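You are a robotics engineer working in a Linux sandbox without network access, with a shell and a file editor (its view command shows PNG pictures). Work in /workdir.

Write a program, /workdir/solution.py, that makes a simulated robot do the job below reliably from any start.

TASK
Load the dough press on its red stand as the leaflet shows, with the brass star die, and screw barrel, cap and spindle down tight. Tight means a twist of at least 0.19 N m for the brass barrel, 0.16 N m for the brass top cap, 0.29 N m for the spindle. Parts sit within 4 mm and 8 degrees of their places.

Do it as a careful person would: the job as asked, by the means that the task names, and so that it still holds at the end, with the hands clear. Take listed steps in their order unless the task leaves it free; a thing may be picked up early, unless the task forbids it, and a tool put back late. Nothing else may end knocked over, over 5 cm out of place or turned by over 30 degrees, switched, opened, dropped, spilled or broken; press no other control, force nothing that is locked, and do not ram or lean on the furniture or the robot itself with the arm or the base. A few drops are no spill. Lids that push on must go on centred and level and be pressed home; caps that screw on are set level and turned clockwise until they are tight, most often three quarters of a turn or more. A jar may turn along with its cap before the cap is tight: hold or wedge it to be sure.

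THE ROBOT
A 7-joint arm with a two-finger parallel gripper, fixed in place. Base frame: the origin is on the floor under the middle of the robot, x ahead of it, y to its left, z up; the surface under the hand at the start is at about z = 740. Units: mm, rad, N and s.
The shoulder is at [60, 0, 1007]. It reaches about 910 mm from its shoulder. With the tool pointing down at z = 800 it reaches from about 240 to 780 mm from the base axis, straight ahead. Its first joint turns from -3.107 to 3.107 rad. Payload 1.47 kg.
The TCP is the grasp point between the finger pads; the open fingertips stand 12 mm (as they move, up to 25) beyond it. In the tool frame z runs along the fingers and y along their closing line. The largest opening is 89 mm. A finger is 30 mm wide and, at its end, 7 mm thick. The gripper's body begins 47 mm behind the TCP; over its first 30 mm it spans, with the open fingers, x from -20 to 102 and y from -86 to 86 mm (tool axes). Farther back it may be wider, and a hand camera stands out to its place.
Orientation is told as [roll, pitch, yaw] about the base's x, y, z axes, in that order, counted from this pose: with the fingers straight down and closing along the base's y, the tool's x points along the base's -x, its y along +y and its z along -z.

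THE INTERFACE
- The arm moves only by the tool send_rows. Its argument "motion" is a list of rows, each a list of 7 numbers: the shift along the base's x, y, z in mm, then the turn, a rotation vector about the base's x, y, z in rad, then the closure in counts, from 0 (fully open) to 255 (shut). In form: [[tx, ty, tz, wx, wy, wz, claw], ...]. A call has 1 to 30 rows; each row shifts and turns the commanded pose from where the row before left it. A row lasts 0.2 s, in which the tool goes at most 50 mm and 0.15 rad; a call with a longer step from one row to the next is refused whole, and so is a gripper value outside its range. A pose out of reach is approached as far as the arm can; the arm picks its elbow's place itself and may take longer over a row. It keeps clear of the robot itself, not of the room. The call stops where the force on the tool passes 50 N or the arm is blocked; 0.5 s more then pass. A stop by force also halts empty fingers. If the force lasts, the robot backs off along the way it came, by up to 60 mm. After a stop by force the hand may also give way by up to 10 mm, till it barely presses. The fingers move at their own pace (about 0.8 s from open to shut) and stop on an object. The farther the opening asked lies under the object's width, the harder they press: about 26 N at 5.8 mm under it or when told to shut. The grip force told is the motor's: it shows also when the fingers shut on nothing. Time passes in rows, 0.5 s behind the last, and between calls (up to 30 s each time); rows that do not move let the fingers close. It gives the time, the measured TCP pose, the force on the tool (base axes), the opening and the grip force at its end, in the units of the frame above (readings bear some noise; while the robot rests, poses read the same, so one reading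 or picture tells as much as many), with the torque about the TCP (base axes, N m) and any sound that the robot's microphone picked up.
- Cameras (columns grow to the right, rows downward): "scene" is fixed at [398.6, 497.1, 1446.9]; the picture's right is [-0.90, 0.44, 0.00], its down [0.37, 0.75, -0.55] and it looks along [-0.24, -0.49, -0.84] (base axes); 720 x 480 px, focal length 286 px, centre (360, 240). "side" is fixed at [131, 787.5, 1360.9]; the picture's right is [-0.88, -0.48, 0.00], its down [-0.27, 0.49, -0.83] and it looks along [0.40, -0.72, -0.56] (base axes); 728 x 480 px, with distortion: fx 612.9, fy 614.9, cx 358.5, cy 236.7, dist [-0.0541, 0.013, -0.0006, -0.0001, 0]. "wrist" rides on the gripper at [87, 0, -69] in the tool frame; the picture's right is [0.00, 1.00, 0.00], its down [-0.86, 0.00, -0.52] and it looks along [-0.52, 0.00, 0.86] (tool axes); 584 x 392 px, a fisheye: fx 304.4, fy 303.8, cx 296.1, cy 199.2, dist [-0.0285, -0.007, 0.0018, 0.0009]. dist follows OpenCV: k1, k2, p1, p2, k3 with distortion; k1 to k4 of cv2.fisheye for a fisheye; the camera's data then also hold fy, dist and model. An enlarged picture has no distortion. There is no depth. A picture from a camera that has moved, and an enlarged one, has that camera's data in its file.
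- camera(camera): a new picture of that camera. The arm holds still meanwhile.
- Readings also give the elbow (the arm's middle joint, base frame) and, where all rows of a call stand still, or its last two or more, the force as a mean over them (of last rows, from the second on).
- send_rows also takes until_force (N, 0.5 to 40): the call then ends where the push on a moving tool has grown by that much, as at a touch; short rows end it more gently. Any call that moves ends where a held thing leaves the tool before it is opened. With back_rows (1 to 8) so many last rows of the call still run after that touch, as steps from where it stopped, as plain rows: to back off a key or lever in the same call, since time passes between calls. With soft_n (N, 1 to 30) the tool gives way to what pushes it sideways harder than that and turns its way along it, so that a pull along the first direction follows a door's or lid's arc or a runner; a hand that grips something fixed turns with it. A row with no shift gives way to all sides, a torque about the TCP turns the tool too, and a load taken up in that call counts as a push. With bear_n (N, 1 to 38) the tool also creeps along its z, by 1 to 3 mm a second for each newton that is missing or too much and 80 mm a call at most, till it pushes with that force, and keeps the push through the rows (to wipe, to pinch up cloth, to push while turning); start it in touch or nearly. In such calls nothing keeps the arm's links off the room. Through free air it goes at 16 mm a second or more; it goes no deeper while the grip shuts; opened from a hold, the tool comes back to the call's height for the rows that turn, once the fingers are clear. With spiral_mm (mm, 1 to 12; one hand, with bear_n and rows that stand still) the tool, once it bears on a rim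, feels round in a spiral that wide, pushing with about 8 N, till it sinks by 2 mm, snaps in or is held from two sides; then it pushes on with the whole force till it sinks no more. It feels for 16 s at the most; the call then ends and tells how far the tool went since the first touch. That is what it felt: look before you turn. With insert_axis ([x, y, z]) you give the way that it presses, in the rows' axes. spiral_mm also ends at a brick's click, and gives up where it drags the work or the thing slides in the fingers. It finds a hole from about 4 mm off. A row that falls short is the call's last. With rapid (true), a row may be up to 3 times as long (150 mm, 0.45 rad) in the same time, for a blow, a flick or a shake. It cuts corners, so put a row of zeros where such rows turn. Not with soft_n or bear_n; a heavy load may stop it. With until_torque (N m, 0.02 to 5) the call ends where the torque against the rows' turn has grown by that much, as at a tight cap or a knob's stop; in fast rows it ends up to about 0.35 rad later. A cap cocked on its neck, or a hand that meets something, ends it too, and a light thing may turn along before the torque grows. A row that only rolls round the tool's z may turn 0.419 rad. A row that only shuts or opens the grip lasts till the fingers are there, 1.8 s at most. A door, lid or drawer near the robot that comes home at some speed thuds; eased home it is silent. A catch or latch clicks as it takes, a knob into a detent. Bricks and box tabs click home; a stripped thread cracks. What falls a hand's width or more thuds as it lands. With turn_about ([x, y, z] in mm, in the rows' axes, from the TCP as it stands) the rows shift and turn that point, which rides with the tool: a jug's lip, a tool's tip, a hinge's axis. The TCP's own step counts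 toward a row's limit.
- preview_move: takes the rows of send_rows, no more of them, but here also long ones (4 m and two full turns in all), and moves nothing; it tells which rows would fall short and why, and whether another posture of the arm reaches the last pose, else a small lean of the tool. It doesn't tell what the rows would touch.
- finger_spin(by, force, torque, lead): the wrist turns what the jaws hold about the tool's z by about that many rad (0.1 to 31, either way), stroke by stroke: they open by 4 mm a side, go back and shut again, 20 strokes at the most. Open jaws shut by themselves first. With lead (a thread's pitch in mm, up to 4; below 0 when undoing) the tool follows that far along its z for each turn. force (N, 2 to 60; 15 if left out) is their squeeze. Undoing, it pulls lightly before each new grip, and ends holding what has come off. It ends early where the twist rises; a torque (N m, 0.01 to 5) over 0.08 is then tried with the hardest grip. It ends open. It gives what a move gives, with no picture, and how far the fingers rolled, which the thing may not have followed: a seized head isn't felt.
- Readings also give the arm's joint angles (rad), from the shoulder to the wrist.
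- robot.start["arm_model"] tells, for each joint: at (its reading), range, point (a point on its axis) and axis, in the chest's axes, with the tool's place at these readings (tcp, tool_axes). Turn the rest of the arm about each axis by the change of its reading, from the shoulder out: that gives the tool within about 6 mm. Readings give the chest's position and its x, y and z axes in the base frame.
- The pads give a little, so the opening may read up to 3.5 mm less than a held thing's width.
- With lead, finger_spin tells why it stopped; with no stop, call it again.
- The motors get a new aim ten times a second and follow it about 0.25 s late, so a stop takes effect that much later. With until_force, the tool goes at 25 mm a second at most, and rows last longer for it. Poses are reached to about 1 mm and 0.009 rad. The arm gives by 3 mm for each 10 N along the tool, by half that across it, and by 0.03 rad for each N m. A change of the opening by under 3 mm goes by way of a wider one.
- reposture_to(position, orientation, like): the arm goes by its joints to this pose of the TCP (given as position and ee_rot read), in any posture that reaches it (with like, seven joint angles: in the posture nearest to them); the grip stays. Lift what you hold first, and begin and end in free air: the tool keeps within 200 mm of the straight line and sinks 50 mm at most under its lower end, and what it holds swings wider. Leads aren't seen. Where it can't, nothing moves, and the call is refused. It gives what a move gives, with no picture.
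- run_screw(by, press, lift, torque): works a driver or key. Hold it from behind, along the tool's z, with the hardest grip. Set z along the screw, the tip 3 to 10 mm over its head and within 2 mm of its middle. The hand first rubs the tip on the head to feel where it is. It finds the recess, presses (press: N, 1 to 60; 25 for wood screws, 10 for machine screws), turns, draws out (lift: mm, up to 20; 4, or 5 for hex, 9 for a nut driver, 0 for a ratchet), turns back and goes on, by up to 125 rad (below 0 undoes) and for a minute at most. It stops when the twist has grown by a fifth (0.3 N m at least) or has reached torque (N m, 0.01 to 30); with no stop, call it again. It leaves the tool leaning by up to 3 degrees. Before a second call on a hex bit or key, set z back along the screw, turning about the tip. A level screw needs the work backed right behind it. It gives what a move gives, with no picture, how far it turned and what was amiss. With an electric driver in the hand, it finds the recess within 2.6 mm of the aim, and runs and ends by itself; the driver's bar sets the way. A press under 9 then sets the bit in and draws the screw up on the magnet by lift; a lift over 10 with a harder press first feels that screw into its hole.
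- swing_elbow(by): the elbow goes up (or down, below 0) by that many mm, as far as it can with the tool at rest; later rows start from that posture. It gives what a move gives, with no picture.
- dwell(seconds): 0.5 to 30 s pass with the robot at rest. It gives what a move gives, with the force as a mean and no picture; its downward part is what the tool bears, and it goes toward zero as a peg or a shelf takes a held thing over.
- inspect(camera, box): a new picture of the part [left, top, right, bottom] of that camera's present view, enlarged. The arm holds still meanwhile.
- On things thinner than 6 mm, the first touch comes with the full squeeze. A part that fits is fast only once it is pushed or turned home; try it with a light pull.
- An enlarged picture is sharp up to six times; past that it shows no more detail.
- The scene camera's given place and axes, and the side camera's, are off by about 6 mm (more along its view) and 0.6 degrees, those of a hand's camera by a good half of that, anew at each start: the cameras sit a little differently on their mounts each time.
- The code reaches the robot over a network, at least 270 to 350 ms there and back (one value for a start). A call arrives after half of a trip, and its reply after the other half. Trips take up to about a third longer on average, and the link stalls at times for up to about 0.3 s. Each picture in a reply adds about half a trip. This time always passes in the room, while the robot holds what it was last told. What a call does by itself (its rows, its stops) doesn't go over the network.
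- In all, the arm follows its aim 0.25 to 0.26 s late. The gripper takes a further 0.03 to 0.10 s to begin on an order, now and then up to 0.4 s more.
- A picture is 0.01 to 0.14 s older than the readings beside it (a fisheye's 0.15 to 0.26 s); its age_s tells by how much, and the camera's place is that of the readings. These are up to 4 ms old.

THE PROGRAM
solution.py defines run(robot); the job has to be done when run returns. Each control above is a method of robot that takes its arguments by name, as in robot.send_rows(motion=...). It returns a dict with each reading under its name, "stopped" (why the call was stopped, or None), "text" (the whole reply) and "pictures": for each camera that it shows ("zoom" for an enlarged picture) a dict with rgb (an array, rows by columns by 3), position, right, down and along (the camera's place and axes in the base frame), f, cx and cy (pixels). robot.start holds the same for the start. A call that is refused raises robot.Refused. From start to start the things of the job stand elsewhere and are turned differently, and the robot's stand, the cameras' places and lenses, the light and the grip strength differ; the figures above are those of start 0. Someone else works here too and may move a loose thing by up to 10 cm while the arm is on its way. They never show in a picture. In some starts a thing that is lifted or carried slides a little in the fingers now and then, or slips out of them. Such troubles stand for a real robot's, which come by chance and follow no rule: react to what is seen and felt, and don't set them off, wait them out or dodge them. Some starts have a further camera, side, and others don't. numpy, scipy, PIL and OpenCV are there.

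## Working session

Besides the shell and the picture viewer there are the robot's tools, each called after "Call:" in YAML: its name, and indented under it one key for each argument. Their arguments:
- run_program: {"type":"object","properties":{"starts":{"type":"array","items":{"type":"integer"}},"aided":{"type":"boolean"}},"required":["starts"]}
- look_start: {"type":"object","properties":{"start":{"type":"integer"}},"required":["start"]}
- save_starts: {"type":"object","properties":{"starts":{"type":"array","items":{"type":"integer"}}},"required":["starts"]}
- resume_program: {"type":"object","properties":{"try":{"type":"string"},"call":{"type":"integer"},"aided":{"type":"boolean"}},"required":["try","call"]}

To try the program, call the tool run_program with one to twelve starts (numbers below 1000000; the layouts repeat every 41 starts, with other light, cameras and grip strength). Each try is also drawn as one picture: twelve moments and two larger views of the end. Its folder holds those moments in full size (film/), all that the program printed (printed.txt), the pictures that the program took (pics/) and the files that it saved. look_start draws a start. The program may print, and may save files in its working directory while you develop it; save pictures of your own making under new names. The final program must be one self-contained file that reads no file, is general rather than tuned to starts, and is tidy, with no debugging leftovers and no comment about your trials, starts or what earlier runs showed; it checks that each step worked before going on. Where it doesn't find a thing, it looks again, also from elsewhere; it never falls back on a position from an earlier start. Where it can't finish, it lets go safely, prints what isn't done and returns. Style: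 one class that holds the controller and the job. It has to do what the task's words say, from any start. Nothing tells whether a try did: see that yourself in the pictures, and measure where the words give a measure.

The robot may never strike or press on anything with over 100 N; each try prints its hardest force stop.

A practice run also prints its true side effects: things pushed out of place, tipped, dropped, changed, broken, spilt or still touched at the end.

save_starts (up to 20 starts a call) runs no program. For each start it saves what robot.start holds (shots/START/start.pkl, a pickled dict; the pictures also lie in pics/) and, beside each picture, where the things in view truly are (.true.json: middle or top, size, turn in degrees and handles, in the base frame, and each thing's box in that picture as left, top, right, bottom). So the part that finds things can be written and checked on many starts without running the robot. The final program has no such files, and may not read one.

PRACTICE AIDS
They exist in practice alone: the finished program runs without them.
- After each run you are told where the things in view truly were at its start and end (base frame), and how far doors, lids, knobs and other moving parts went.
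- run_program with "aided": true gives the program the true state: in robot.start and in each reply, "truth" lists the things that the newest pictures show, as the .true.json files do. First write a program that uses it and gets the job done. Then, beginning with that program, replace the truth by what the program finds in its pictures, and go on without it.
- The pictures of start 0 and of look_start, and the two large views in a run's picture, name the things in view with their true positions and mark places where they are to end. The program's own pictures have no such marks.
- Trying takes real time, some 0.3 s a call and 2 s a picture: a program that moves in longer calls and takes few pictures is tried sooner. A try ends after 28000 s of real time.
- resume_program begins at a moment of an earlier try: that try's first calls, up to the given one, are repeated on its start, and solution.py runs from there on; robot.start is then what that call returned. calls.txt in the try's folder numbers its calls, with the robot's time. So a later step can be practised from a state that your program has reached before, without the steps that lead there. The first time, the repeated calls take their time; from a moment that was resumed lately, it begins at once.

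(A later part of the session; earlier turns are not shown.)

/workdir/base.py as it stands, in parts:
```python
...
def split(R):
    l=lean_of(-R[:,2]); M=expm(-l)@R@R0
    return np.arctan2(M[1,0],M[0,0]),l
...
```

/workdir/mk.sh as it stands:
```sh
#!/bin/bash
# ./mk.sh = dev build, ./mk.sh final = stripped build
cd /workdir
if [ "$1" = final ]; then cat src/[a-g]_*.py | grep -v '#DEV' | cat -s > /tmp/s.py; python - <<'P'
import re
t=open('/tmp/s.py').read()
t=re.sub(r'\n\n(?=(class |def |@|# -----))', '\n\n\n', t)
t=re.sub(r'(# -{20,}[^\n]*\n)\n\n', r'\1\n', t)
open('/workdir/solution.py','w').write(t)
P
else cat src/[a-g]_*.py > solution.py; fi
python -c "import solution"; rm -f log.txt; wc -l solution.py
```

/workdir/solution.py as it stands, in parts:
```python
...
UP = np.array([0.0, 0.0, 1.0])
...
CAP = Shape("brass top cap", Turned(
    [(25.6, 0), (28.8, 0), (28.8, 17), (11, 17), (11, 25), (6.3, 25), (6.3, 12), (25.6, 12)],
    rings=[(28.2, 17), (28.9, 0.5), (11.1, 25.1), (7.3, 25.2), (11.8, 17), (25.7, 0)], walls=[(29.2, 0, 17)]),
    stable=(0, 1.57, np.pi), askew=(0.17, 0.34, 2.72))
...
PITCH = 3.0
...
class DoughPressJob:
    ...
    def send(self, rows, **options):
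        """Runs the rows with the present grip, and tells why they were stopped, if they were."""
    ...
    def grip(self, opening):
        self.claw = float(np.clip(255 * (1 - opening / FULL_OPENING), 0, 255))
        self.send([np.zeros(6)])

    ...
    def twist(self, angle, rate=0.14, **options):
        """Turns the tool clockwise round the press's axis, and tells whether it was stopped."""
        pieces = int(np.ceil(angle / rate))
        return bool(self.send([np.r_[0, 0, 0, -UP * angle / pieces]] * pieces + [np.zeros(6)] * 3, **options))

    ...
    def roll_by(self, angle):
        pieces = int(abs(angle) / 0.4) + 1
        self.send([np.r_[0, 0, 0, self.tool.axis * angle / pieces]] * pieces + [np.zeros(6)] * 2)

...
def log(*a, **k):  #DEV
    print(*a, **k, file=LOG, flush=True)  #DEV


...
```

Call:
run_program:
  starts: [7,24,29,30]
  aided: true

```text
start 7: the program ran to its end; ended at 1292 s after 575 calls; force stops 0; side effects: none; picture: runs/040_start7/film.png
truly, at the start (base frame, mm): brass star die middle [588.0, 280.0, 752.0], turned -92.0 degrees; dough roll middle [650.0, -12.0, 764.0], turned -40.0 degrees; white piston middle [381.0, 151.0, 753.0], turned -134.0 degrees; brass barrel middle [653.0, 469.0, 793.0], turned 83.0 degrees; brass top cap middle [397.0, -20.0, 752.0], turned 63.0 degrees; spindle middle [595.0, 144.0, 796.0], turned -92.0 degrees
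truly, at the end (base frame, mm): brass star die middle [521.0, 320.0, 816.0], turned -96.0 degrees; dough roll middle [519.0, 320.0, 846.0], turned -14.0 degrees; white piston middle [520.0, 320.0, 883.0], turned -140.0 degrees; brass barrel middle [520.0, 320.0, 851.0], turned 36.0 degrees; brass top cap middle [520.0, 320.0, 898.0], turned 96.0 degrees; spindle middle [520.0, 320.0, 942.0], turned 59.0 degrees; die board middle [544.0, 485.0, 745.0], turned -90.0 degrees; spindle board middle [551.0, 146.0, 765.0], turned -92.0 degrees; steel ribbon die middle [494.0, 527.0, 755.0], turned -90.0 degrees; press leaflet middle [805.0, 134.0, 873.0], turned -95.0 degrees
Trying again: the brass barrel slipped out.
The press is loaded and screwed tight.

start 24: the program ran to its end; ended at 1333 s after 585 calls; force stops 0; side effects: none; picture: runs/040_start24/film.png
truly, at the start (base frame, mm): brass star die middle [346.0, 338.0, 746.0], turned 96.0 degrees; dough roll middle [795.0, 292.0, 764.0], turned -139.0 degrees; white piston middle [512.0, 446.0, 763.0], turned -93.0 degrees; brass barrel middle [677.0, 391.0, 787.0], turned -156.0 degrees; brass top cap middle [547.0, 29.0, 752.0], turned 121.0 degrees; spindle middle [731.0, 237.0, 796.0], turned -42.0 degrees; orange laddu middle [318.0, 516.0, 763.0], turned -131.0 degrees; orange laddu middle [267.0, 568.0, 763.0], turned -178.0 degrees; steel ribbon die middle [440.0, 487.0, 755.0], turned -54.0 degrees; cup of fried rings middle [370.0, 568.0, 760.0], turned 10.0 degrees; orange laddu middle [215.0, 619.0, 763.0], turned 135.0 degrees; cup of fried rings middle [318.0, 619.0, 760.0], turned -37.0 degrees; square steel tray middle [318.0, 619.0, 746.0], turned -45.0 degrees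; orange laddu middle [267.0, 671.0, 763.0], turned -84.0 degrees; die board middle [505.0, 483.0, 745.0], turned -54.0 degrees; cup of fried coils middle [421.0, 619.0, 760.0], turned 151.0 degrees
truly, at the end (base frame, mm): brass star die middle [566.0, 311.0, 816.0], turned 77.0 degrees; dough roll middle [568.0, 310.0, 846.0], turned -140.0 degrees; white piston middle [565.0, 311.0, 883.0], turned -108.0 degrees; brass barrel middle [566.0, 311.0, 851.0], turned 165.0 degrees; brass top cap middle [566.0, 311.0, 898.0], turned 144.0 degrees; spindle middle [566.0, 311.0, 942.0], turned 59.0 degrees; spindle board middle [701.0, 204.0, 765.0], turned -42.0 degrees; die board middle [505.0, 483.0, 745.0], turned -54.0 degrees; press leaflet middle [780.0, 514.0, 873.0], turned -42.0 degrees; steel ribbon die middle [440.0, 487.0, 755.0], turned -54.0 degrees
Trying again: the brass star die slipped out.
Trying again: the dough roll isn't where it was.
Trying again: the white piston slipped out.
The press is loaded and screwed tight.

start 29: the program ran to its end; ended at 1199 s after 563 calls; force stops 0; side effects: none; picture: runs/040_start29/film.png
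truly, at the start (base frame, mm): brass star die middle [447.0, 348.0, 746.0], turned 109.0 degrees; dough roll middle [477.0, -98.0, 764.0], turned -171.0 degrees; white piston middle [724.0, 340.0, 753.0], turned 55.0 degrees; brass barrel middle [595.0, 463.0, 797.0], turned -92.0 degrees; brass top cap middle [737.0, 19.0, 752.0], turned 103.0 degrees; spindle middle [607.0, 132.0, 796.0], turned -102.0 degrees; steel saucer middle [565.0, -25.0, 746.0], turned 90.0 degrees; spindle board middle [563.0, 141.0, 765.0], turned -102.0 degrees; rice flour tin lid middle [350.0, -440.0, 1064.0], turned 90.0 degrees; rice flour tin middle [350.0, -440.0, 1008.0], turned 90.0 degrees
truly, at the end (base frame, mm): brass star die middle [570.0, 320.0, 816.0], turned 93.0 degrees; dough roll middle [570.0, 320.0, 846.0], turned -134.0 degrees; white piston middle [570.0, 320.0, 883.0], turned 47.0 degrees; brass barrel middle [570.0, 320.0, 851.0], turned -139.0 degrees; brass top cap middle [570.0, 320.0, 898.0], turned 117.0 degrees; spindle middle [570.0, 320.0, 942.0], turned 62.0 degrees; spindle board middle [563.0, 141.0, 765.0], turned -102.0 degrees; die board middle [659.0, 507.0, 745.0], turned -95.0 degrees; steel ribbon die middle [612.0, 553.0, 755.0], turned -95.0 degrees; press leaflet middle [913.0, 244.0, 873.0], turned -96.0 degrees
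The press is loaded and screwed tight.

start 30: the program ran to its end; ended at 1263 s after 581 calls; force stops 0; side effects: none; picture: runs/040_start30/film.png
truly, at the start (base frame, mm): brass star die middle [382.0, 407.0, 746.0], turned 88.0 degrees; dough roll middle [582.0, 131.0, 764.0], turned 107.0 degrees; white piston middle [513.0, 286.0, 753.0], turned -123.0 degrees; brass barrel middle [380.0, 663.0, 793.0], turned 103.0 degrees; brass top cap middle [266.0, 392.0, 752.0], turned 120.0 degrees; spindle middle [604.0, 475.0, 796.0], turned -40.0 degrees; steel ribbon die middle [222.0, 588.0, 755.0], turned -27.0 degrees
truly, at the end (base frame, mm): brass star die middle [425.0, 524.0, 816.0], turned 100.0 degrees; dough roll middle [423.0, 522.0, 846.0], turned 161.0 degrees; white piston middle [424.0, 524.0, 883.0], turned -106.0 degrees; brass barrel middle [424.0, 523.0, 851.0], turned 68.0 degrees; brass top cap middle [424.0, 523.0, 898.0], turned 102.0 degrees; spindle middle [424.0, 523.0, 942.0], turned 62.0 degrees; die board middle [282.0, 613.0, 745.0], turned -27.0 degrees; spindle board middle [576.0, 440.0, 765.0], turned -40.0 degrees; steel ribbon die middle [222.0, 588.0, 755.0], turned -27.0 degrees
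Trying again: the brass star die isn't where it was.
The press is loaded and screwed tight.
```

```bash
cd /workdir; for s in 7 24 29 30; do echo == $s; grep -E '^(START|TIGHT|GO|  )' runs/040_start$s/log.txt | python -c "
import sys,re
for l in sys.stdin:
    l=re.sub(r' steady \[[^]]*\]',lambda m:' S%.2f'%(sum(eval(m.group(0)[8:]))/5),l.rstrip())
    if l.startswith('  '): l=re.sub(r'\s+-?\d\.\d\d:',' ',l)
    l=l.replace('.0,',',').replace('.0)',')').replace('.0]',']').replace(\"'\",'').replace(' 0.',' .').replace('-0.','-.')
    l=re.sub(r'(die: \(\[[^]]*\], -?\d+\)), roll: \([^)]*\), piston: \(883, (-?\d+)\)',r'\1 P\2',l)
    print(re.sub(' +',' ',l)[:330])
"; done
```

```text
== 7
START brass barrel {die: ([521, 320, 816], -94), barrel: (860, 71)}
 .41 .43 S0.25 .44 S0.22 .25 .39 .21 .14 .20 .09 .15 .01 .06 .20 .37 .49 S0.29 .43 S0.28 .57 S0.20 .31 .29 .21 .25 .16 .05 -.05 .04 -.02 .16 .51 S0.33 .32 .55 S0.34 .37 .28 .33 .25 .10 .24 -.07 .01 .02 .17 .48 S0.19 .40
TIGHT brass barrel {die: ([521, 320, 816], -96), barrel: (851, 38)}
GO -.01 .98 .14 .12 .05 .11 .10 .15 .11 .05 .03 -.15 48.6 {die: ([521, 320, 816], -95), barrel: (851, 38)}
 .46 S0.28 .50 S0.28 .25 .36 .26 .32 .12 .15 .20 .01 .00 -.01 .35 .47 S0.30 .40 .31 .33 .10 .26 .26 .18 .22 .08 -.09 -.06 .32 .53 S0.39
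START brass top cap {die: ([521, 320, 816], -96) P-138, barrel: (851, 37), cap: (907, 94)}
 .38 .53 S0.47
TIGHT brass top cap {die: ([521, 320, 816], -96) P-139, barrel: (851, 37), cap: (898, 97)}
START spindle {die: ([521, 320, 816], -96) P-139, barrel: (851, 37), cap: (898, 97), spindle: (951, 161)}
 .12 .13 .12 .11 .14 .15 .17 .15 .22 .19 .21 .19 .23 .25 .24 .25 .29 .28 .26 .33 .31 .33 .32 .34 .39 .41 .40 .39 .44 S0.38 .48 S0.39
TIGHT spindle {die: ([521, 320, 816], -96) P-141, barrel: (851, 37), cap: (899, 97), spindle: (942, 25)}
GO -.02 1.58 -.10 -.12 -.12 -.13 -.12 -.12 -.18 -.08 -.10 -.07 64.0 {die: ([521, 320, 816], -96) P-140, barrel: (851, 37), cap: (899, 97), spindle: (942, 36)}
GO .02 1.76 .18 .35 .36 .39 .39 .42 .40 .39 .45 .39 64.0 {die: ([521, 320, 816], -96) P-141, barrel: (851, 37), cap: (899, 97), spindle: (942, 25)}
GO .04 -.13 .49 .50 .67 .67 .33 .36 .29 .28 .21 .16 .15 .06 -.03 -.06 -.11 -.22 -.21 -.06 .14 .13 .17 .17 .16 .18 .20 .17 .21 .24 .23 .23 17.8 {die: ([521, 320, 816], -96) P-141, barrel: (851, 36), cap: (899, 96), spindle: (942, 50)}
GO -.02 -.39 -.06 -.07 -.05 -.08 .00 -.05 -.06 -.05 -.11 -.10 -.07 -.07 -.08 -.09 17.8 {die: ([521, 320, 816], -96) P-141, barrel: (851, 36), cap: (898, 96), spindle: (942, 59)}
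== 24
START brass barrel {die: ([566, 311, 816], 78), barrel: (860, -160)}
 .17 .17 .25 .12 .00 .03 .11 .13 .43 S0.26 .45 S0.27 .40 .23 .31 .28 .27 .08 .22 .17 .15 .01 .02 .09 .22 .43 S0.23 .33 .20 .27 .27 .24 .23 .05 .24 -.04 .11 -.01 .32 .43 S0.34 .44 S0.13 .35
TIGHT brass barrel {die: ([566, 311, 816], 77), barrel: (851, 168)}
GO -.01 .99 -.13 -.19 -.22 -.19 -.08 -.06 -.04 -.13 -.15 -.12 49.5 {die: ([566, 311, 816], 77), barrel: (851, 168)}
 .34 .33 .23 .25 .21 .19 .18 .12 .01 -.03 .13 .38 .31 .36 .33 .37 .24 .16 .21 .20 .00 .07 -.07 .04 .47 S0.28 .47 S0.29 .25 .30 .17 .23 .34 .25 .27 .09 .04 .04 .01 .45 S0.41
START brass top cap {die: ([566, 311, 816], 77) P-106, barrel: (851, 167), cap: (907, 146)}
 .61 S0.55
TIGHT brass top cap {die: ([566, 311, 816], 77) P-106, barrel: (851, 165), cap: (898, 144)}
START spindle {die: ([566, 311, 816], 77) P-106, barrel: (851, 165), cap: (898, 144), spindle: (951, 162)}
 .11 .09 .11 .14 .15 .12 .15 .19 .18 .18 .23 .23 .22 .26 .25 .29 .25 .31 .31 .31 .35 .30 .30 .32 .31 .35 .40 .41 .38 .41 .44 S0.39
TIGHT spindle {die: ([566, 311, 816], 77) P-108, barrel: (851, 165), cap: (899, 144), spindle: (942, 25)}
GO -.02 1.50 -.12 -.13 -.11 -.10 -.12 -.17 -.08 -.11 -.12 -.11 64.1 {die: ([566, 311, 816], 77) P-107, barrel: (851, 165), cap: (899, 144), spindle: (942, 36)}
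GO .02 1.67 .31 .35 .40 .38 .41 .43 .40 .39 .42 .52 64.1 {die: ([566, 311, 816], 77) P-108, barrel: (851, 165), cap: (899, 144), spindle: (942, 26)}
GO .04 -.20 .50 .45 .74 .58 .33 .37 .37 .30 .28 .19 .16 .16 .12 .07 -.06 -.10 -.16 -.24 -.23 -.03 .19 .10 .17 .17 .21 .21 .21 .22 .22 .28 18.1 {die: ([566, 311, 816], 77) P-109, barrel: (851, 165), cap: (899, 144), spindle: (942, 51)}
GO -.02 -.45 .04 -.06 -.06 -.09 -.07 -.04 -.07 .02 -.05 -.09 -.08 -.07 -.07 -.06 18.1 {die: ([566, 311, 816], 77) P-108, barrel: (851, 165), cap: (898, 144), spindle: (942, 59)}
== 29
START brass barrel {die: ([570, 320, 816], 94), barrel: (860, -102)}
 .20 .05 -.03 .20 .49 S0.26 .48 S0.31 .38 .31 .38 .42 S0.16 .36 .24 .28 .18 .17 .14 .05 .45 S0.18 .50 S0.22 .55 S0.33 .57 S0.20 .42 S0.19 .28 .33 .31 .19 .25 .25 .15 -.08 .20 .62 S0.43
TIGHT brass barrel {die: ([570, 320, 816], 93), barrel: (851, -137)}
GO -.01 1.07 -.23 -.36 49.4 {die: ([570, 320, 816], 93), barrel: (851, -137)}
 .23 .19 .23 .07 .18 .23 .64 S0.37 .44 S0.35 .56 S0.38 .38 .36 .32 .26 .22 .21 .17 .06 .14 .17 .51 S0.26 .57 S0.32 .49 S0.30 .34 .33 .37 .32 .27 .23 .21 .15 -.06 -.10 .49 S0.29 .54 S0.38
START brass top cap {die: ([570, 320, 816], 93) P49, barrel: (851, -138), cap: (907, 117)}
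 .22 .16 .50 S0.45
TIGHT brass top cap {die: ([570, 320, 816], 93) P49, barrel: (851, -138), cap: (898, 117)}
START spindle {die: ([570, 320, 816], 93) P49, barrel: (851, -138), cap: (898, 117), spindle: (951, 162)}
 .13 .13 .15 .11 .14 .15 .10 .20 .18 .21 .16 .20 .22 .25 .24 .28 .26 .24 .30 .29 .31 .36 .35 .33 .36 .36 .36 .40 .40 .42 S0.36 .39 .47 S0.39
TIGHT spindle {die: ([570, 320, 816], 93) P47, barrel: (851, -138), cap: (899, 117), spindle: (942, 24)}
GO -.02 1.53 -.11 -.14 -.11 -.12 -.08 -.04 -.13 -.12 -.10 -.08 64.1 {die: ([570, 320, 816], 93) P48, barrel: (851, -138), cap: (899, 117), spindle: (942, 35)}
GO .02 1.71 .38 .35 .39 .42 .43 .41 .43 .46 .46 .44 64.1 {die: ([570, 320, 816], 93) P47, barrel: (851, -138), cap: (899, 117), spindle: (942, 24)}
GO .04 -.15 .45 .74 .75 .50 .49 .45 .34 .31 .25 .22 .16 .17 .05 .00 -.12 -.13 -.28 -.30 .12 .13 .14 .18 .18 .17 .20 .21 .22 .23 .25 .29 17.8 {die: ([570, 320, 816], 93) P46, barrel: (851, -139), cap: (899, 117), spindle: (942, 48)}
GO -.02 -.41 -.07 -.07 -.10 -.09 -.05 -.05 -.11 -.03 -.10 -.09 -.07 -.07 -.07 -.07 17.8 {die: ([570, 320, 816], 93) P47, barrel: (851, -139), cap: (898, 117), spindle: (942, 62)}
== 30
START brass barrel {die: ([425, 524, 816], 103), barrel: (860, 104)}
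 .46 S0.24 .48 S0.24 .44 S0.29 .34 .32 .22 .25 .24 .15 .21 .18 .06 .13 .48 S0.28 .54 S0.31 .65 S0.28 .45 S0.33 .31 .40 .28 .39 .17 .30 .19 .17 .08 -.06 .37 .42 S0.38
TIGHT brass barrel {die: ([425, 524, 816], 102), barrel: (851, 71)}
GO -.01 1.09 -.31 48.9 {die: ([425, 524, 816], 102), barrel: (851, 71)}
 .02 .01 .05 .46 S0.36 .42 S0.30 .37 .52 S0.19 .41 .34 .26 .26 .29 .14 .08 .01 .11 .22 .33 .52 S0.34 .33 .45 S0.22 .37 .25 .33 .35 .24 .21 -.16 .11 .21 .51 S0.35 .59 S0.37 .55 S0.28 .56 S0.24 .47 S0.16 .15 .35 .23 .27 .21 .12
START brass top cap {die: ([425, 524, 816], 101) P-104, barrel: (851, 69), cap: (907, 103)}
 .66 S0.56
TIGHT brass top cap {die: ([425, 524, 816], 100) P-104, barrel: (851, 69), cap: (898, 103)}
START spindle {die: ([425, 524, 816], 100) P-104, barrel: (851, 69), cap: (898, 103), spindle: (952, -164)}
 .16 .13 .11 .15 .20 .17 .18 .20 .22 .18 .22 .25 .21 .29 .28 .27 .28 .30 .34 .35 .36 .34 .36 .36 .40 .40 .42 S0.37 .42 S0.40
TIGHT spindle {die: ([425, 524, 816], 100) P-106, barrel: (851, 69), cap: (899, 103), spindle: (942, 28)}
GO -.02 1.85 -.11 -.11 -.10 -.13 -.13 -.12 -.10 -.10 -.11 -.13 64.3 {die: ([425, 524, 816], 100) P-105, barrel: (851, 69), cap: (899, 103), spindle: (942, 38)}
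GO .02 2.03 .34 .38 .38 .38 .37 .40 .37 .40 .41 .42 64.3 {die: ([425, 524, 816], 100) P-106, barrel: (851, 69), cap: (899, 103), spindle: (942, 28)}
GO .04 .19 .44 .50 .48 .68 .80 .78 .50 .43 .38 .29 .23 .17 .18 .02 -.01 -.03 -.09 -.18 -.37 -.06 .18 .16 .16 .16 .06 .19 .19 .18 .28 .25 17.8 {die: ([425, 524, 816], 100) P-107, barrel: (851, 68), cap: (898, 102), spindle: (942, 53)}
GO -.02 -.07 -.05 -.04 -.09 -.09 -.06 -.07 -.09 -.07 -.12 -.04 -.07 -.09 -.04 -.04 17.8 {die: ([425, 524, 816], 100) P-106, barrel: (851, 68), cap: (898, 102), spindle: (942, 62)}
```

```bash
cd /workdir; cat > x_e1.py <<'E'


class X(DoughPressJob):
    def yaws(self):
        t=self.robot.inspect(camera='wrist',box=[150,100,450,380]).get('truth',[])
        return ' '.join(f"{x['name'].split()[-1][:3]}{x['centre'][2]:.0f}/{x.get('yaw'):.0f}" for x in t if x['centre'][2]>810 and 'leaflet' not in x['name'] and 'dough' not in x['name'])
    def go(self,a,n,most=.58):
        T=[]
        for k in range(n):
            self.send([np.r_[0,0,-a*3/6.283,0,0,-a]]+[np.zeros(6)]*3); T.append(self.state['wrist_torque'][2])
            if abs(T[-1])>most or self.roll>2.9: break
        log('GO',a,' '.join(f'{t:.2f}' for t in T),self.yaws())
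        return abs(T[-1])>most
    def tighten(self, step, pose):
        log('START', step.shape.name, self.yaws())
        r=super().tighten(step,pose)
        log('END', step.shape.name, self.yaws())
        return r
    def spin(self, step, width):
        r=super().spin(step,width)
        if step.shape is CAP:
            log('GO cap tight', self.yaws())
            self.roll_by(1.0-self.roll); self.grip(0); self.go(-.1,6,1); self.grip(width+10)
        return r
    def wind(self, step, width):
        for k in range(16):
            self.grip(0)
            first=self.roll
            if k<6: self.twist(max(2.1 - first, 0.1), rate=0.1); log('GO stroke', self.yaws())
            else:
                self.twist(.6, rate=.1)
                while self.roll<2.0:
                    if self.go(.05,6):
                        self.go(-.03,10); self.grip(width+10); return True
                self.twist(max(2.1 - self.roll, 0.01))
            self.grip(width + 10)
            self.send([np.r_[-UP * PITCH * (self.roll - first) / (2 * np.pi), 0, 0, 0]])
            self.roll_by(-np.pi)
            if k>=6:
                self.grip(0)
                while self.roll<2.0:
                    if self.go(.05,6):
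                        self.go(-.03,10); break
                self.grip(width+10); return True
def run(robot):
    np.set_printoptions(suppress=True, precision=2, linewidth=200)
    X(robot).run()
E
./mk.sh; cat x_e1.py >> solution.py
```

```text
1713 solution.py
```

Call:
run_program:
  starts: [27,10,29]
  aided: true

```text
start 27: the program ran to its end; ended at 1044 s after 432 calls; force stops 0; side effects: none; picture: runs/041_start27/film.png
truly, at the start (base frame, mm): brass star die middle [645.0, 314.0, 753.0], turned 13.0 degrees; dough roll middle [454.0, -269.0, 764.0], turned -89.0 degrees; white piston middle [435.0, 31.0, 753.0], turned 34.0 degrees; brass barrel middle [745.0, 218.0, 787.0], turned -55.0 degrees; brass top cap middle [650.0, -302.0, 752.0], turned -16.0 degrees; spindle middle [716.0, -104.0, 796.0], turned -90.0 degrees; steel ribbon die middle [539.0, 288.0, 755.0], turned -97.0 degrees; orange laddu middle [540.0, 390.0, 763.0], turned -176.0 degrees; die board middle [584.0, 240.0, 745.0], turned -97.0 degrees; cup of fried rings middle [613.0, 390.0, 760.0], turned -35.0 degrees; orange laddu middle [540.0, 463.0, 763.0], turned 137.0 degrees
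truly, at the end (base frame, mm): brass star die middle [570.0, 70.0, 816.0], turned -27.0 degrees; dough roll middle [570.0, 69.0, 846.0], turned -42.0 degrees; white piston middle [570.0, 71.0, 883.0], turned 24.0 degrees; brass barrel middle [570.0, 70.0, 851.0], turned -75.0 degrees; brass top cap middle [570.0, 70.0, 899.0], turned 41.0 degrees; spindle middle [570.0, 70.0, 942.0], turned -69.0 degrees; die board middle [584.0, 240.0, 745.0], turned -97.0 degrees; steel ribbon die middle [540.0, 288.0, 755.0], turned -97.0 degrees; spindle board middle [671.0, -104.0, 765.0], turned -90.0 degrees; press leaflet middle [921.0, -23.0, 873.0], turned -93.0 degrees
The press is loaded and screwed tight.

start 10: the program ran to its end; ended at 1204 s after 505 calls; force stops 0; side effects: none; picture: runs/041_start10/film.png
truly, at the start (base frame, mm): brass star die middle [595.0, 305.0, 751.0], turned 137.0 degrees; dough roll middle [615.0, -98.0, 764.0], turned -85.0 degrees; white piston middle [522.0, 50.0, 763.0], turned 53.0 degrees; brass barrel middle [700.0, 417.0, 787.0], turned -103.0 degrees; brass top cap middle [655.0, 206.0, 752.0], turned -133.0 degrees; spindle middle [582.0, 52.0, 796.0], turned -90.0 degrees; steel ribbon die middle [489.0, 429.0, 755.0], turned -86.0 degrees; die board middle [542.0, 391.0, 745.0], turned -86.0 degrees; spindle board middle [537.0, 52.0, 765.0], turned -90.0 degrees
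truly, at the end (base frame, mm): brass star die middle [520.0, 220.0, 816.0], turned 144.0 degrees; dough roll middle [519.0, 221.0, 846.0], turned -32.0 degrees; white piston middle [520.0, 220.0, 883.0], turned 73.0 degrees; brass barrel middle [520.0, 220.0, 851.0], turned -168.0 degrees; brass top cap middle [520.0, 220.0, 899.0], turned -104.0 degrees; spindle middle [520.0, 220.0, 942.0], turned 4.0 degrees; die board middle [542.0, 391.0, 745.0], turned -86.0 degrees; spindle board middle [537.0, 52.0, 765.0], turned -90.0 degrees; steel ribbon die middle [489.0, 429.0, 755.0], turned -86.0 degrees; press leaflet middle [850.0, 121.0, 873.0], turned -96.0 degrees
Trying again: the brass barrel isn't where it was.
Trying again: the white piston isn't where it was.
The press is loaded and screwed tight.

start 29: the program ran to its end; ended at 1000 s after 420 calls; force stops 0; side effects: none; picture: runs/041_start29/film.png
truly, at the start (base frame, mm): brass star die middle [447.0, 348.0, 746.0], turned 109.0 degrees; dough roll middle [477.0, -98.0, 764.0], turned -171.0 degrees; white piston middle [724.0, 340.0, 753.0], turned 55.0 degrees; brass barrel middle [595.0, 463.0, 797.0], turned -92.0 degrees; brass top cap middle [737.0, 19.0, 752.0], turned 103.0 degrees; spindle middle [607.0, 132.0, 796.0], turned -102.0 degrees; steel saucer middle [565.0, -25.0, 746.0], turned 90.0 degrees; spindle board middle [563.0, 141.0, 765.0], turned -102.0 degrees; rice flour tin lid middle [350.0, -440.0, 1064.0], turned 90.0 degrees; rice flour tin middle [350.0, -440.0, 1008.0], turned 90.0 degrees
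truly, at the end (base frame, mm): brass star die middle [570.0, 320.0, 816.0], turned 99.0 degrees; dough roll middle [569.0, 322.0, 846.0], turned -116.0 degrees; white piston middle [570.0, 320.0, 883.0], turned 50.0 degrees; brass barrel middle [570.0, 320.0, 851.0], turned -102.0 degrees; brass top cap middle [570.0, 320.0, 899.0], turned 120.0 degrees; spindle middle [570.0, 320.0, 942.0], turned -52.0 degrees; spindle board middle [563.0, 141.0, 765.0], turned -102.0 degrees; die board middle [659.0, 507.0, 745.0], turned -95.0 degrees; steel ribbon die middle [612.0, 553.0, 755.0], turned -95.0 degrees; press leaflet middle [913.0, 244.0, 873.0], turned -96.0 degrees
The press is loaded and screwed tight.
```

```bash
cd /workdir; for s in 27 10 29; do echo == $s; grep -E '^(START|END|GO)' runs/041_start$s/log.txt | sed 's/ 0\./ ./g; s/-0\./-./g; s/brass //' | cut -c1-150; done
```

```text
== 27
START barrel die816/-27 bar860/-76
END barrel die816/-27 bar851/-75
START top cap die816/-27 pis883/25 bar851/-75 cap907/37
GO cap tight die816/-27 pis883/25 bar851/-75 cap898/37
GO -.1 -.24 -.09 -.24 -.22 -.13 -.05 die816/-27 pis883/25 bar851/-75 cap899/63
END top cap die816/-27 pis883/25 bar851/-75 cap899/63
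START spindle die816/-27 pis883/25 bar851/-75 cap899/63 spi952/132
GO stroke die816/-27 pis883/25 bar851/-75 cap899/63 spi951/-22
GO stroke die816/-27 pis883/25 bar851/-75 cap899/63 spi949/158
GO stroke die816/-27 pis883/25 bar851/-75 cap899/63 spi948/-21
GO stroke die816/-27 pis883/25 bar851/-75 cap899/63 spi946/158
GO stroke die816/-27 pis883/25 bar851/-75 cap899/63 spi945/-21
GO stroke die816/-27 pis883/25 bar851/-75 cap899/63 spi943/158
GO .05 .03 .06 .08 .03 .01 .04 die816/-27 pis883/25 bar851/-75 cap899/63 spi943/107
GO .05 .05 .05 .03 .03 .02 .09 die816/-27 pis883/25 bar851/-75 cap899/63 spi943/89
GO .05 .04 .02 .07 .02 .01 .03 die816/-27 pis883/25 bar851/-75 cap899/63 spi942/72
GO .05 .04 .03 .06 .06 .05 .04 die816/-27 pis883/25 bar851/-75 cap899/63 spi942/55
GO .05 .06 .04 .03 .04 .01 .05 die816/-27 pis883/25 bar851/-75 cap899/62 spi942/38
GO .05 .03 .03 .07 .04 .02 .06 die816/-27 pis883/25 bar851/-75 cap899/62 spi942/21
GO .05 .02 .06 .04 .04 .06 .07 die816/-27 pis883/25 bar851/-75 cap899/62 spi942/4
GO .05 .08 .09 .09 .11 .10 .15 die816/-27 pis883/25 bar851/-75 cap899/62 spi942/-13
GO .05 .09 .11 .12 .15 .17 .15 die816/-27 pis883/24 bar851/-75 cap899/62 spi942/-30
GO .05 .15 .16 .16 .18 .21 .22 die816/-27 pis883/24 bar851/-75 cap899/62 spi942/-47
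GO .05 .27 .18 .24 .24 .26 .31 die816/-27 pis883/24 bar851/-75 cap899/62 spi942/-64
GO .05 .23 .39 .43 .46 .47 .54 die816/-27 pis883/23 bar851/-75 cap899/46 spi942/-80
GO .05 .56 .64 die816/-27 pis883/23 bar851/-75 cap899/41 spi942/-85
GO -.03 -.09 -.06 -.09 -.10 -.08 -.08 -.11 -.07 -.10 .06 die816/-27 pis883/24 bar851/-75 cap899/41 spi942/-69
END spindle die816/-27 pis883/24 bar851/-75 cap899/41 spi942/-69
== 10
START barrel die816/146 bar860/-133
END barrel die816/144 bar851/-168
START top cap die816/144 pis883/74 bar851/-168 cap907/-125
GO cap tight die816/144 pis883/74 bar851/-168 cap898/-126
GO -.1 -.03 -.27 -.24 -.13 -.04 -.02 die816/144 pis883/74 bar851/-168 cap898/-97
END top cap die816/144 pis883/74 bar851/-168 cap898/-97
START spindle die816/144 pis883/74 bar851/-168 cap898/-100 spi952/162
GO stroke die816/144 pis883/74 bar851/-168 cap898/-100 spi950/-3
GO stroke die816/144 pis883/74 bar851/-168 cap898/-100 spi949/177
GO stroke die816/144 pis883/74 bar851/-168 cap898/-100 spi947/-3
GO stroke die816/144 pis883/74 bar851/-168 cap898/-100 spi946/178
GO stroke die816/144 pis883/74 bar851/-168 cap898/-100 spi944/-3
GO stroke die816/144 pis883/74 bar851/-168 cap898/-100 spi943/178
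GO .05 .02 .03 -.02 .06 -.01 .02 die816/144 pis883/74 bar851/-168 cap898/-100 spi942/126
GO .05 .02 .02 .01 .04 .03 -.02 die816/144 pis883/74 bar851/-168 cap898/-100 spi942/109
GO .05 .03 .01 .03 .02 .01 .07 die816/144 pis883/74 bar851/-168 cap898/-100 spi942/92
GO .05 .02 .01 .03 .01 .05 .02 die816/144 pis883/74 bar851/-168 cap898/-100 spi942/75
GO .05 -.01 .09 -.02 .10 .02 .08 die816/144 pis883/74 bar851/-168 cap899/-100 spi942/57
GO .05 .09 .09 .12 .11 .14 .16 die816/144 pis883/74 bar851/-168 cap899/-100 spi942/40
GO .05 .16 .18 .16 .23 .24 .24 die816/144 pis883/73 bar851/-168 cap899/-100 spi942/23
GO .05 .28 .29 .27 .33 .38 .35 die816/144 pis883/73 bar851/-168 cap899/-100 spi942/7
GO .05 .39 .38 .45 .43 .52 .51 die816/144 pis883/72 bar851/-168 cap899/-102 spi942/-9
GO .05 .61 die816/144 pis883/72 bar851/-168 cap899/-104 spi942/-11
GO -.03 -.13 -.15 -.12 -.15 -.09 -.11 -.17 -.10 -.11 -.09 die816/144 pis883/73 bar851/-168 cap899/-104 spi942/4
END spindle die816/144 pis883/73 bar851/-168 cap899/-104 spi942/4
== 29
START barrel die816/99 bar860/-102
END barrel die816/99 bar851/-102
START top cap die816/99 pis883/52 bar851/-102 cap907/120
GO cap tight die816/99 pis883/52 bar851/-102 cap898/120
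GO -.1 -.27 -.31 -.14 -.09 -.04 -.01 die816/99 pis883/52 bar851/-102 cap899/154
END top cap die816/99 pis883/52 bar851/-102 cap899/154
START spindle die816/99 pis883/52 bar851/-102 cap899/146 spi952/162
GO stroke die816/99 pis883/52 bar851/-102 cap899/146 spi951/7
GO stroke die816/99 pis883/52 bar851/-102 cap899/146 spi949/-172
GO stroke die816/99 pis883/52 bar851/-102 cap899/146 spi948/8
GO stroke die816/99 pis883/52 bar851/-102 cap899/146 spi946/-171
GO stroke die816/99 pis883/52 bar851/-102 cap899/146 spi945/8
GO stroke die816/99 pis883/52 bar851/-102 cap899/146 spi943/-171
GO .05 -.03 .06 .00 .03 .03 .08 die816/99 pis883/52 bar851/-102 cap899/146 spi943/137
GO .05 .04 .02 .04 .04 .04 .06 die816/99 pis883/52 bar851/-102 cap899/146 spi943/120
GO .05 .04 .01 .03 .07 .05 -.01 die816/99 pis883/52 bar851/-102 cap899/146 spi942/103
GO .05 .03 .05 .05 .05 .03 .02 die816/99 pis883/52 bar851/-102 cap899/146 spi942/86
GO .05 .06 .02 .03 .06 .11 .06 die816/99 pis883/52 bar851/-102 cap899/146 spi942/69
GO .05 .05 .06 .03 .05 .00 .05 die816/99 pis883/52 bar851/-102 cap899/146 spi942/52
GO .05 .00 .06 .02 -.01 .03 .04 die816/99 pis883/52 bar851/-102 cap899/146 spi942/34
GO .05 .04 .05 .05 .03 .09 .10 die816/99 pis883/52 bar851/-102 cap899/146 spi942/17
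GO .05 .11 .09 .13 .12 .13 .15 die816/99 pis883/51 bar851/-102 cap899/146 spi942/0
GO .05 .16 .13 .15 .15 .20 .19 die816/99 pis883/51 bar851/-102 cap899/146 spi942/-17
GO .05 .19 .21 .20 .21 .20 .22 die816/99 pis883/51 bar851/-102 cap899/146 spi942/-34
GO .05 .22 .23 .28 .35 .33 .46 die816/99 pis883/50 bar851/-102 cap899/136 spi942/-51
GO .05 .47 .50 .53 .58 .58 .67 die816/99 pis883/50 bar851/-102 cap899/120 spi942/-67
GO -.03 -.09 -.07 -.11 -.08 -.09 -.10 -.09 -.10 -.11 -.07 die816/99 pis883/50 bar851/-102 cap899/120 spi942/-52
END spindle die816/99 pis883/50 bar851/-102 cap899/120 spi942/-52
```

```bash
cd /workdir; python - <<'P'
import glob,re,numpy as np
rows=[]
for d in sorted(glob.glob('runs/0[2-4]*_start*')):
    try: t=open(d+'/log.txt').read()
    except: continue
    m=re.findall(r'on press brass star die \[([^]]*)\] tilt (\S+) sup (\S+)',t)
    s=re.findall(r'\nspin (\S+)',t)
    so=re.findall(r'LOADED brass star die.*?set on short (\S+) \[([^]]*)\]',t,re.S)
    if not m or not s or not so: continue
    off=np.array(m[-1][0].split(),float)
    b=np.array(so[0][1].split(),float)
    w=re.findall(r'\n((?:  -?\d\.\d\d:.*))',t)
    sl=None
    if w:
        v=np.array(re.findall(r'(-?\d\.\d\d):(-?\d\.\d\d)',w[-1]),float)
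        if len(v)>12: sl=np.polyfit(v[:-2,0],v[:-2,1],1)[0]
    rows.append((np.hypot(*off[:2]),d[5:],off,m[-1][1],s[0],sl,b))
for r in sorted(rows,key=lambda r:r[0]): print(f'{r[0]:.2f}',r[1],r[2],'t',r[3],'spin',r[4],'slope',None if r[5] is None else round(r[5],2),r[6])
P
```

```text
0.03 027_start10 [-0.01 -0.03 -0.3 ] t 0.8 spin 18.78 slope 0.21 [-0.03  0.66 11.77]
0.10 032_start10 [-0.05 -0.09 -0.17] t 0.4 spin 18.361 slope 0.17 [ 0.41 -0.18 11.94]
0.11 041_start29 [ 0.09  0.06 -0.24] t 0.7 spin 18.884 slope None [ 0.04  0.33 11.51]
0.11 030_start16 [-0.11  0.01 -0.19] t 0.8 spin 19.024 slope 0.16 [-0.05 -0.24 10.49]
0.15 027_start7 [-0.01  0.15 -0.05] t 0.9 spin 18.762 slope None [ 0.52  0.02 11.58]
0.26 026_start4 [-0.26  0.05  0.3 ] t 1.2 spin 19.548 slope 0.38 [ 0.83  0.13 12.9 ]
0.29 041_start27 [ 0.08 -0.28 -0.07] t 0.6 spin 18.518 slope None [ 0.12 -0.66 11.71]
0.35 024_start2 [ 0.33  0.12 -0.07] t 1.1 spin 18.954 slope 0.19 [-0.49  0.35 11.2 ]
0.46 030_start5 [ 0.46 -0.01 -0.08] t 1.0 spin 18.867 slope None [-219.88  282.52  -30.66]
0.49 030_start15 [-0.11  0.48 -0.34] t 0.9 spin 19.408 slope 0.37 [ 0.84  0.46 13.13]
0.50 031_start25 [-0.47  0.16 -0.29] t 0.5 spin 18.692 slope None [ 0.55  0.41 12.14]
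0.56 041_start10 [ 0.45 -0.34 -0.16] t 1.0 spin 18.518 slope None [-0.02 -0.12 11.36]
0.60 027_start19 [-0.29  0.52  0.15] t 1.2 spin 19.059 slope 0.35 [ 0.4  -0.33 12.66]
0.63 031_start21 [ 0.39  0.49 -0.7 ] t 0.6 spin 18.884 slope None [ 0.54  0.2  11.54]
0.63 032_start24 [ 0.52  0.35 -0.6 ] t 1.6 spin 18.762 slope 0.21 [ 0.69  0.62 12.36]
0.64 029_start14 [-0.57  0.28 -0.59] t 1.0 spin 18.588 slope 0.2 [ 0.02  0.13 10.16]
0.65 031_start22 [-0.55  0.34 -0.33] t 1.2 spin 18.692 slope None [ 0.55  0.53 11.17]
0.66 032_start27 [ 0.65  0.13 -0.02] t 1.2 spin 18.623 slope 0.16 [ 0.33 -0.19 12.11]
0.68 024_start0 [ 0.63  0.25 -0.41] t 0.8 spin 19.042 slope 0.37 [-0.19  0.13 10.61]
0.70 032_start30 [-0.21  0.67  0.06] t 0.4 spin 19.164 slope 0.35 [ 0.15 -0.39 10.44]
0.71 040_start29 [ 0.46  0.54 -0.34] t 0.5 spin 19.059 slope 0.37 [ 0.21 -0.04 12.21]
0.72 031_start28 [-0.33 -0.64 -0.17] t 0.9 spin 19.426 slope None [-0.12  0.42 11.63]
0.80 024_start1 [ 0.75 -0.29 -0.34] t 1.4 spin 19.6 slope 0.35 [ 0.23  0.82 22.66]
0.81 027_start24 [-0.78  0.2  -0.48] t 0.8 spin 19.338 slope None [ 0.19  0.38 12.01]
0.83 032_start26 [ 0.82 -0.1  -0.38] t 1.1 spin 18.884 slope 0.39 [ 0.07  0.52 12.28]
0.88 029_start8 [ 0.58 -0.66 -0.11] t 0.8 spin 19.216 slope None [-243.8   136.42  -30.39]
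0.89 040_start24 [0.77 0.45 0.03] t 1.6 spin 19.216 slope 0.37 [ 0.12  0.88 12.26]
0.90 031_start17 [0.74 0.51 0.08] t 1.9 spin 18.884 slope None [-224.06   97.35  -61.79]
0.91 031_start27 [-0.58  0.7  -0.17] t 1.7 spin 19.199 slope None [-0.22 -0.05 11.98]
0.92 030_start12 [ 0.31 -0.87 -0.12] t 1.0 spin 19.652 slope 0.36 [-220.34  149.78  -31.14]
0.94 032_start2 [ 0.92 -0.21 -0.17] t 1.2 spin 18.867 slope 0.32 [-0.19  0.4  11.77]
0.95 030_start11 [ 0.94  0.11 -0.15] t 1.1 spin 19.373 slope None [-182.67  142.01  -31.59]
0.95 030_start8 [ 0.26 -0.91  0.19] t 1.3 spin 19.408 slope 0.34 [-170.14   93.62  -29.59]
0.96 040_start30 [0.38 0.88 0.07] t 1.1 spin 19.042 slope 0.39 [ 0.17  0.18 12.12]
1.00 040_start7 [ 0.98 -0.2  -0.16] t 0.2 spin 19.548 slope 0.38 [ 0.41  0.25 12.53]
1.03 027_start20 [-0.76  0.7  -0.13] t 0.8 spin 19.234 slope 0.34 [ 0.22  0.17 12.38]
1.05 031_start23 [ 0.88  0.57 -0.41] t 1.1 spin 18.902 slope None [-164.62   89.47  -31.19]
1.05 032_start7 [ 1.05  0.08 -0.08] t 1.0 spin 18.71 slope 0.37 [-0.61  0.13 12.23]
1.09 027_start13 [ 0.68 -0.85 -0.33] t 0.5 spin 19.216 slope 0.38 [-0.17  0.08 20.06]
1.12 026_start2 [ 0.67  0.9  -0.46] t 0.8 spin 19.46 slope 0.35 [-0.16  0.29 12.04]
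1.13 032_start29 [ 1.09  0.28 -0.19] t 1.3 spin 18.867 slope 0.35 [-0.11 -0.2  12.08]
1.15 027_start9 [-0.01  1.15 -0.57] t 0.8 spin 19.216 slope 0.43 [-0.02  0.39  9.45]
1.28 031_start18 [ 0.95  0.86 -0.6 ] t 1.4 spin 19.373 slope None [-0.57 -0.33 12.19]
1.35 029_start15 [ 0.3   1.32 -0.38] t 0.7 spin 18.867 slope None [ 0.39  0.07 12.46]
1.50 029_start6 [0.71 1.32 0.21] t 0.8 spin 19.042 slope 0.35 [ 0.21 -0.61 11.9 ]
```

View /workdir/start0/pics/000_scene.png

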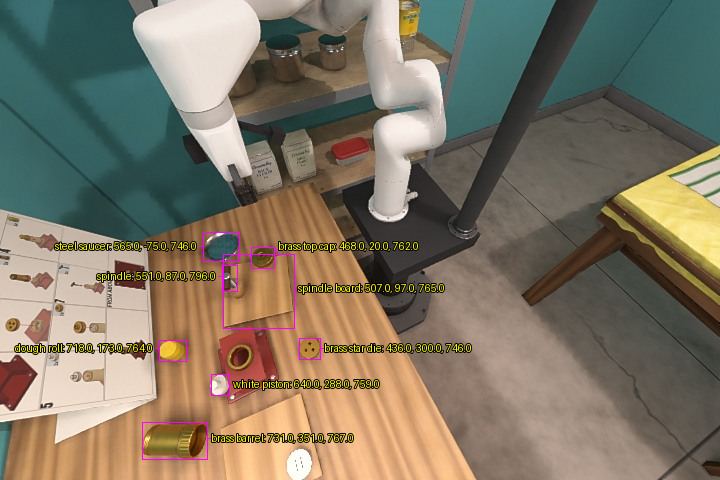

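```bash
cd /workdir; ls start0 start0/pics v | head -120 | tr '\n' ' '; ls shots | head -50 | tr '\n' ' '
```

```text
start0: pics  start0/pics: 000_scene.json 000_scene.png 000_side.json 000_side.png 000_wrist.json 000_wrist.png  v: barrel.pkl cal.pkl cap.pkl die.pkl dough.pkl fits0.pkl fits1.pkl held_n2_0.pkl held_n2_1.pkl held_new_0.pkl held_new_1.pkl held_old_0.pkl held_old_1.pkl jam11.pkl jam15.pkl jam16.pkl jam5.pkl m.png m1.png m2.png m3.png o0 o0.txt o1 o1.txt piston.pkl spindle.pkl stands.pkl 0 1 10 11 12 13 14 15 16 17 18 19 2 20 21 22 23 24 25 26 27 28 29 3 30 4 5 6 7 8 9 
```

```bash
cd /workdir; ls; cat mk.sh; wc -l src/*; cat lg.sh
```

```text
base.py
col.py
dev.py
he1.npy
lg.sh
lst.py
m1.npy
meas.py
mech.py
mech_head.py
mk.sh
mont.py
par.sh
pics
refine.py
runs
sh.sh
shots
solution.py
src
src_bak_0
src_bak_1
start0
state3.pkl
t.py
t10.py
t11.py
t12.py
t2.py
t3.py
t4.py
t5.py
t6.py
t7.py
t8.py
t9.py
v
x_back.py
x_bar.py
x_e1.py
x_end.py
x_push.py
x_ramp.py
x_ramp2.py
x_spin.py
zm.py
#!/bin/bash
# ./mk.sh = dev build, ./mk.sh final = stripped build
cd /workdir
if [ "$1" = final ]; then cat src/[a-g]_*.py | grep -v '#DEV' | cat -s > /tmp/s.py; python - <<'P'
import re
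t=open('/tmp/s.py').read()
t=re.sub(r'\n\n(?=(class |def |@|# -----))', '\n\n\n', t)
t=re.sub(r'(# -{20,}[^\n]*\n)\n\n', r'\1\n', t)
open('/workdir/solution.py','w').write(t)
P
else cat src/[a-g]_*.py > solution.py; fi
python -c "import solution"; rm -f log.txt; wc -l solution.py
  117 src/a_geom.py
  140 src/b_shapes.py
  218 src/c_view.py
  231 src/d_find.py
  121 src/e_hand.py
  194 src/f_plan.py
  692 src/g_job.py
 1713 total
#!/bin/bash
# condensed log of a run: ./lg.sh NNN [start]
for d in /workdir/runs/$1_start${2:-*}; do echo "=== $d"; python - $d/log.txt <<'P'
import sys,re
t=open(sys.argv[1]).read()
t=re.sub(r' steady \[[^]]*\]',lambda m:' S%.2f'%(sum(eval(m.group(0)[8:]))/5),t)
t=t.replace('; the commanded pose is now the measured one','').replace('brass ','').replace('star ','').replace('white ','').replace('top ','').replace(' roll ',' ')
seen={}
inj=False
for l in t.splitlines():
    if l.startswith('  ') and ':' in l:
        v=re.findall(r'(-?\d\.\d\d):(-?\d\.\d\d)|S(\d\.\d\d)',l); print('  wind',v[0][0],' '.join(b[2:] or 'S'+c for a,b,c in v)); l=re.sub(r'^[^a-zT]*(S\d\.\d\d[^a-zT]*)*','',l)
    if l.startswith(('TRUTH','PROBE')): continue
    if l.startswith('TRUTH'): 
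        print('  yaws',{k:v[2] for k,v in eval(l[6:]).items()}); continue
    if l.startswith('INJECT'): inj=True
    if l.startswith('STOP') and 'left the tool' in l and inj: continue
    if l.startswith('MISHAP') and 'slipped' in l and inj: inj=False; continue
    if l.startswith('examine'):
        s=float(re.search(r'sup (\S+)',l).group(1)); e=re.findall(r'\[([^]]*)\]',l)[-1].split()
        try:
            if s>0.7 and max(abs(float(x)) for x in e[:3])<1.6 and float(e[3].split('/')[1])<20: continue
        except: pass
        l=re.sub(r'\[[^]]*\] ','',l,count=1)
    if l.startswith('pregrasp'):
        e=re.findall(r'\[([^]]*)\]',l)[-1].split()
        try:
            if max(abs(float(x)) for x in e[:3])<1.6 and float(l.split()[-1])>.7: continue
        except: pass
    if l.startswith('gripped') or l.startswith('elbow') or l.startswith('neck') and float(l.split(']')[1].split()[0])>.93: continue
    if l.startswith('grasp'):
        w=l.split()
        if float(w[2])<1.4 and float(w[4])<.5 and w[8]=='None': continue
    if l.startswith('held'):
        e=re.findall(r'\[([^]]*)\]',l); 
        try:
            if max(abs(float(x)) for x in e[-1].split()[:3])<1.6 and max(abs(float(x)) for x in e[0].split())<2 and float(l.split()[2])>.6: continue
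        except: pass
    if l.startswith('set on') and abs(float(l.split()[3]))<1.9: continue
    if l.startswith('on press') and re.search(r'col 0\.[0-4]',l) and re.search(r'sup 0\.[0-6]',l): continue
    if l.startswith('examine') and re.search(r'col 0\.[0-3]',l): continue
    if l.startswith('on press') and float(re.search(r'sup (\S+)',l).group(1))>.8 and float(re.search(r'tilt (\S+)',l).group(1))<3: continue
    if l.startswith('spin') and 'torque asked' in l:
        if 17.5<float(l.split()[1])<20.5: continue
    if l.startswith('thread 4.5 rise 0.'): continue
    if l.startswith('spiral'): l=l.split('stopped')[0]
    if l.startswith('LOADED') and 'spindle' not in l: continue
    key=re.sub(r'[-\d. \[\]]+','',l); seen[key]=seen.get(key,0)+1
    if seen[key]>3 and not l.startswith(('held','grasp','set')): continue
    print(re.sub(r' +',' ',l)[:170])
P
done
```

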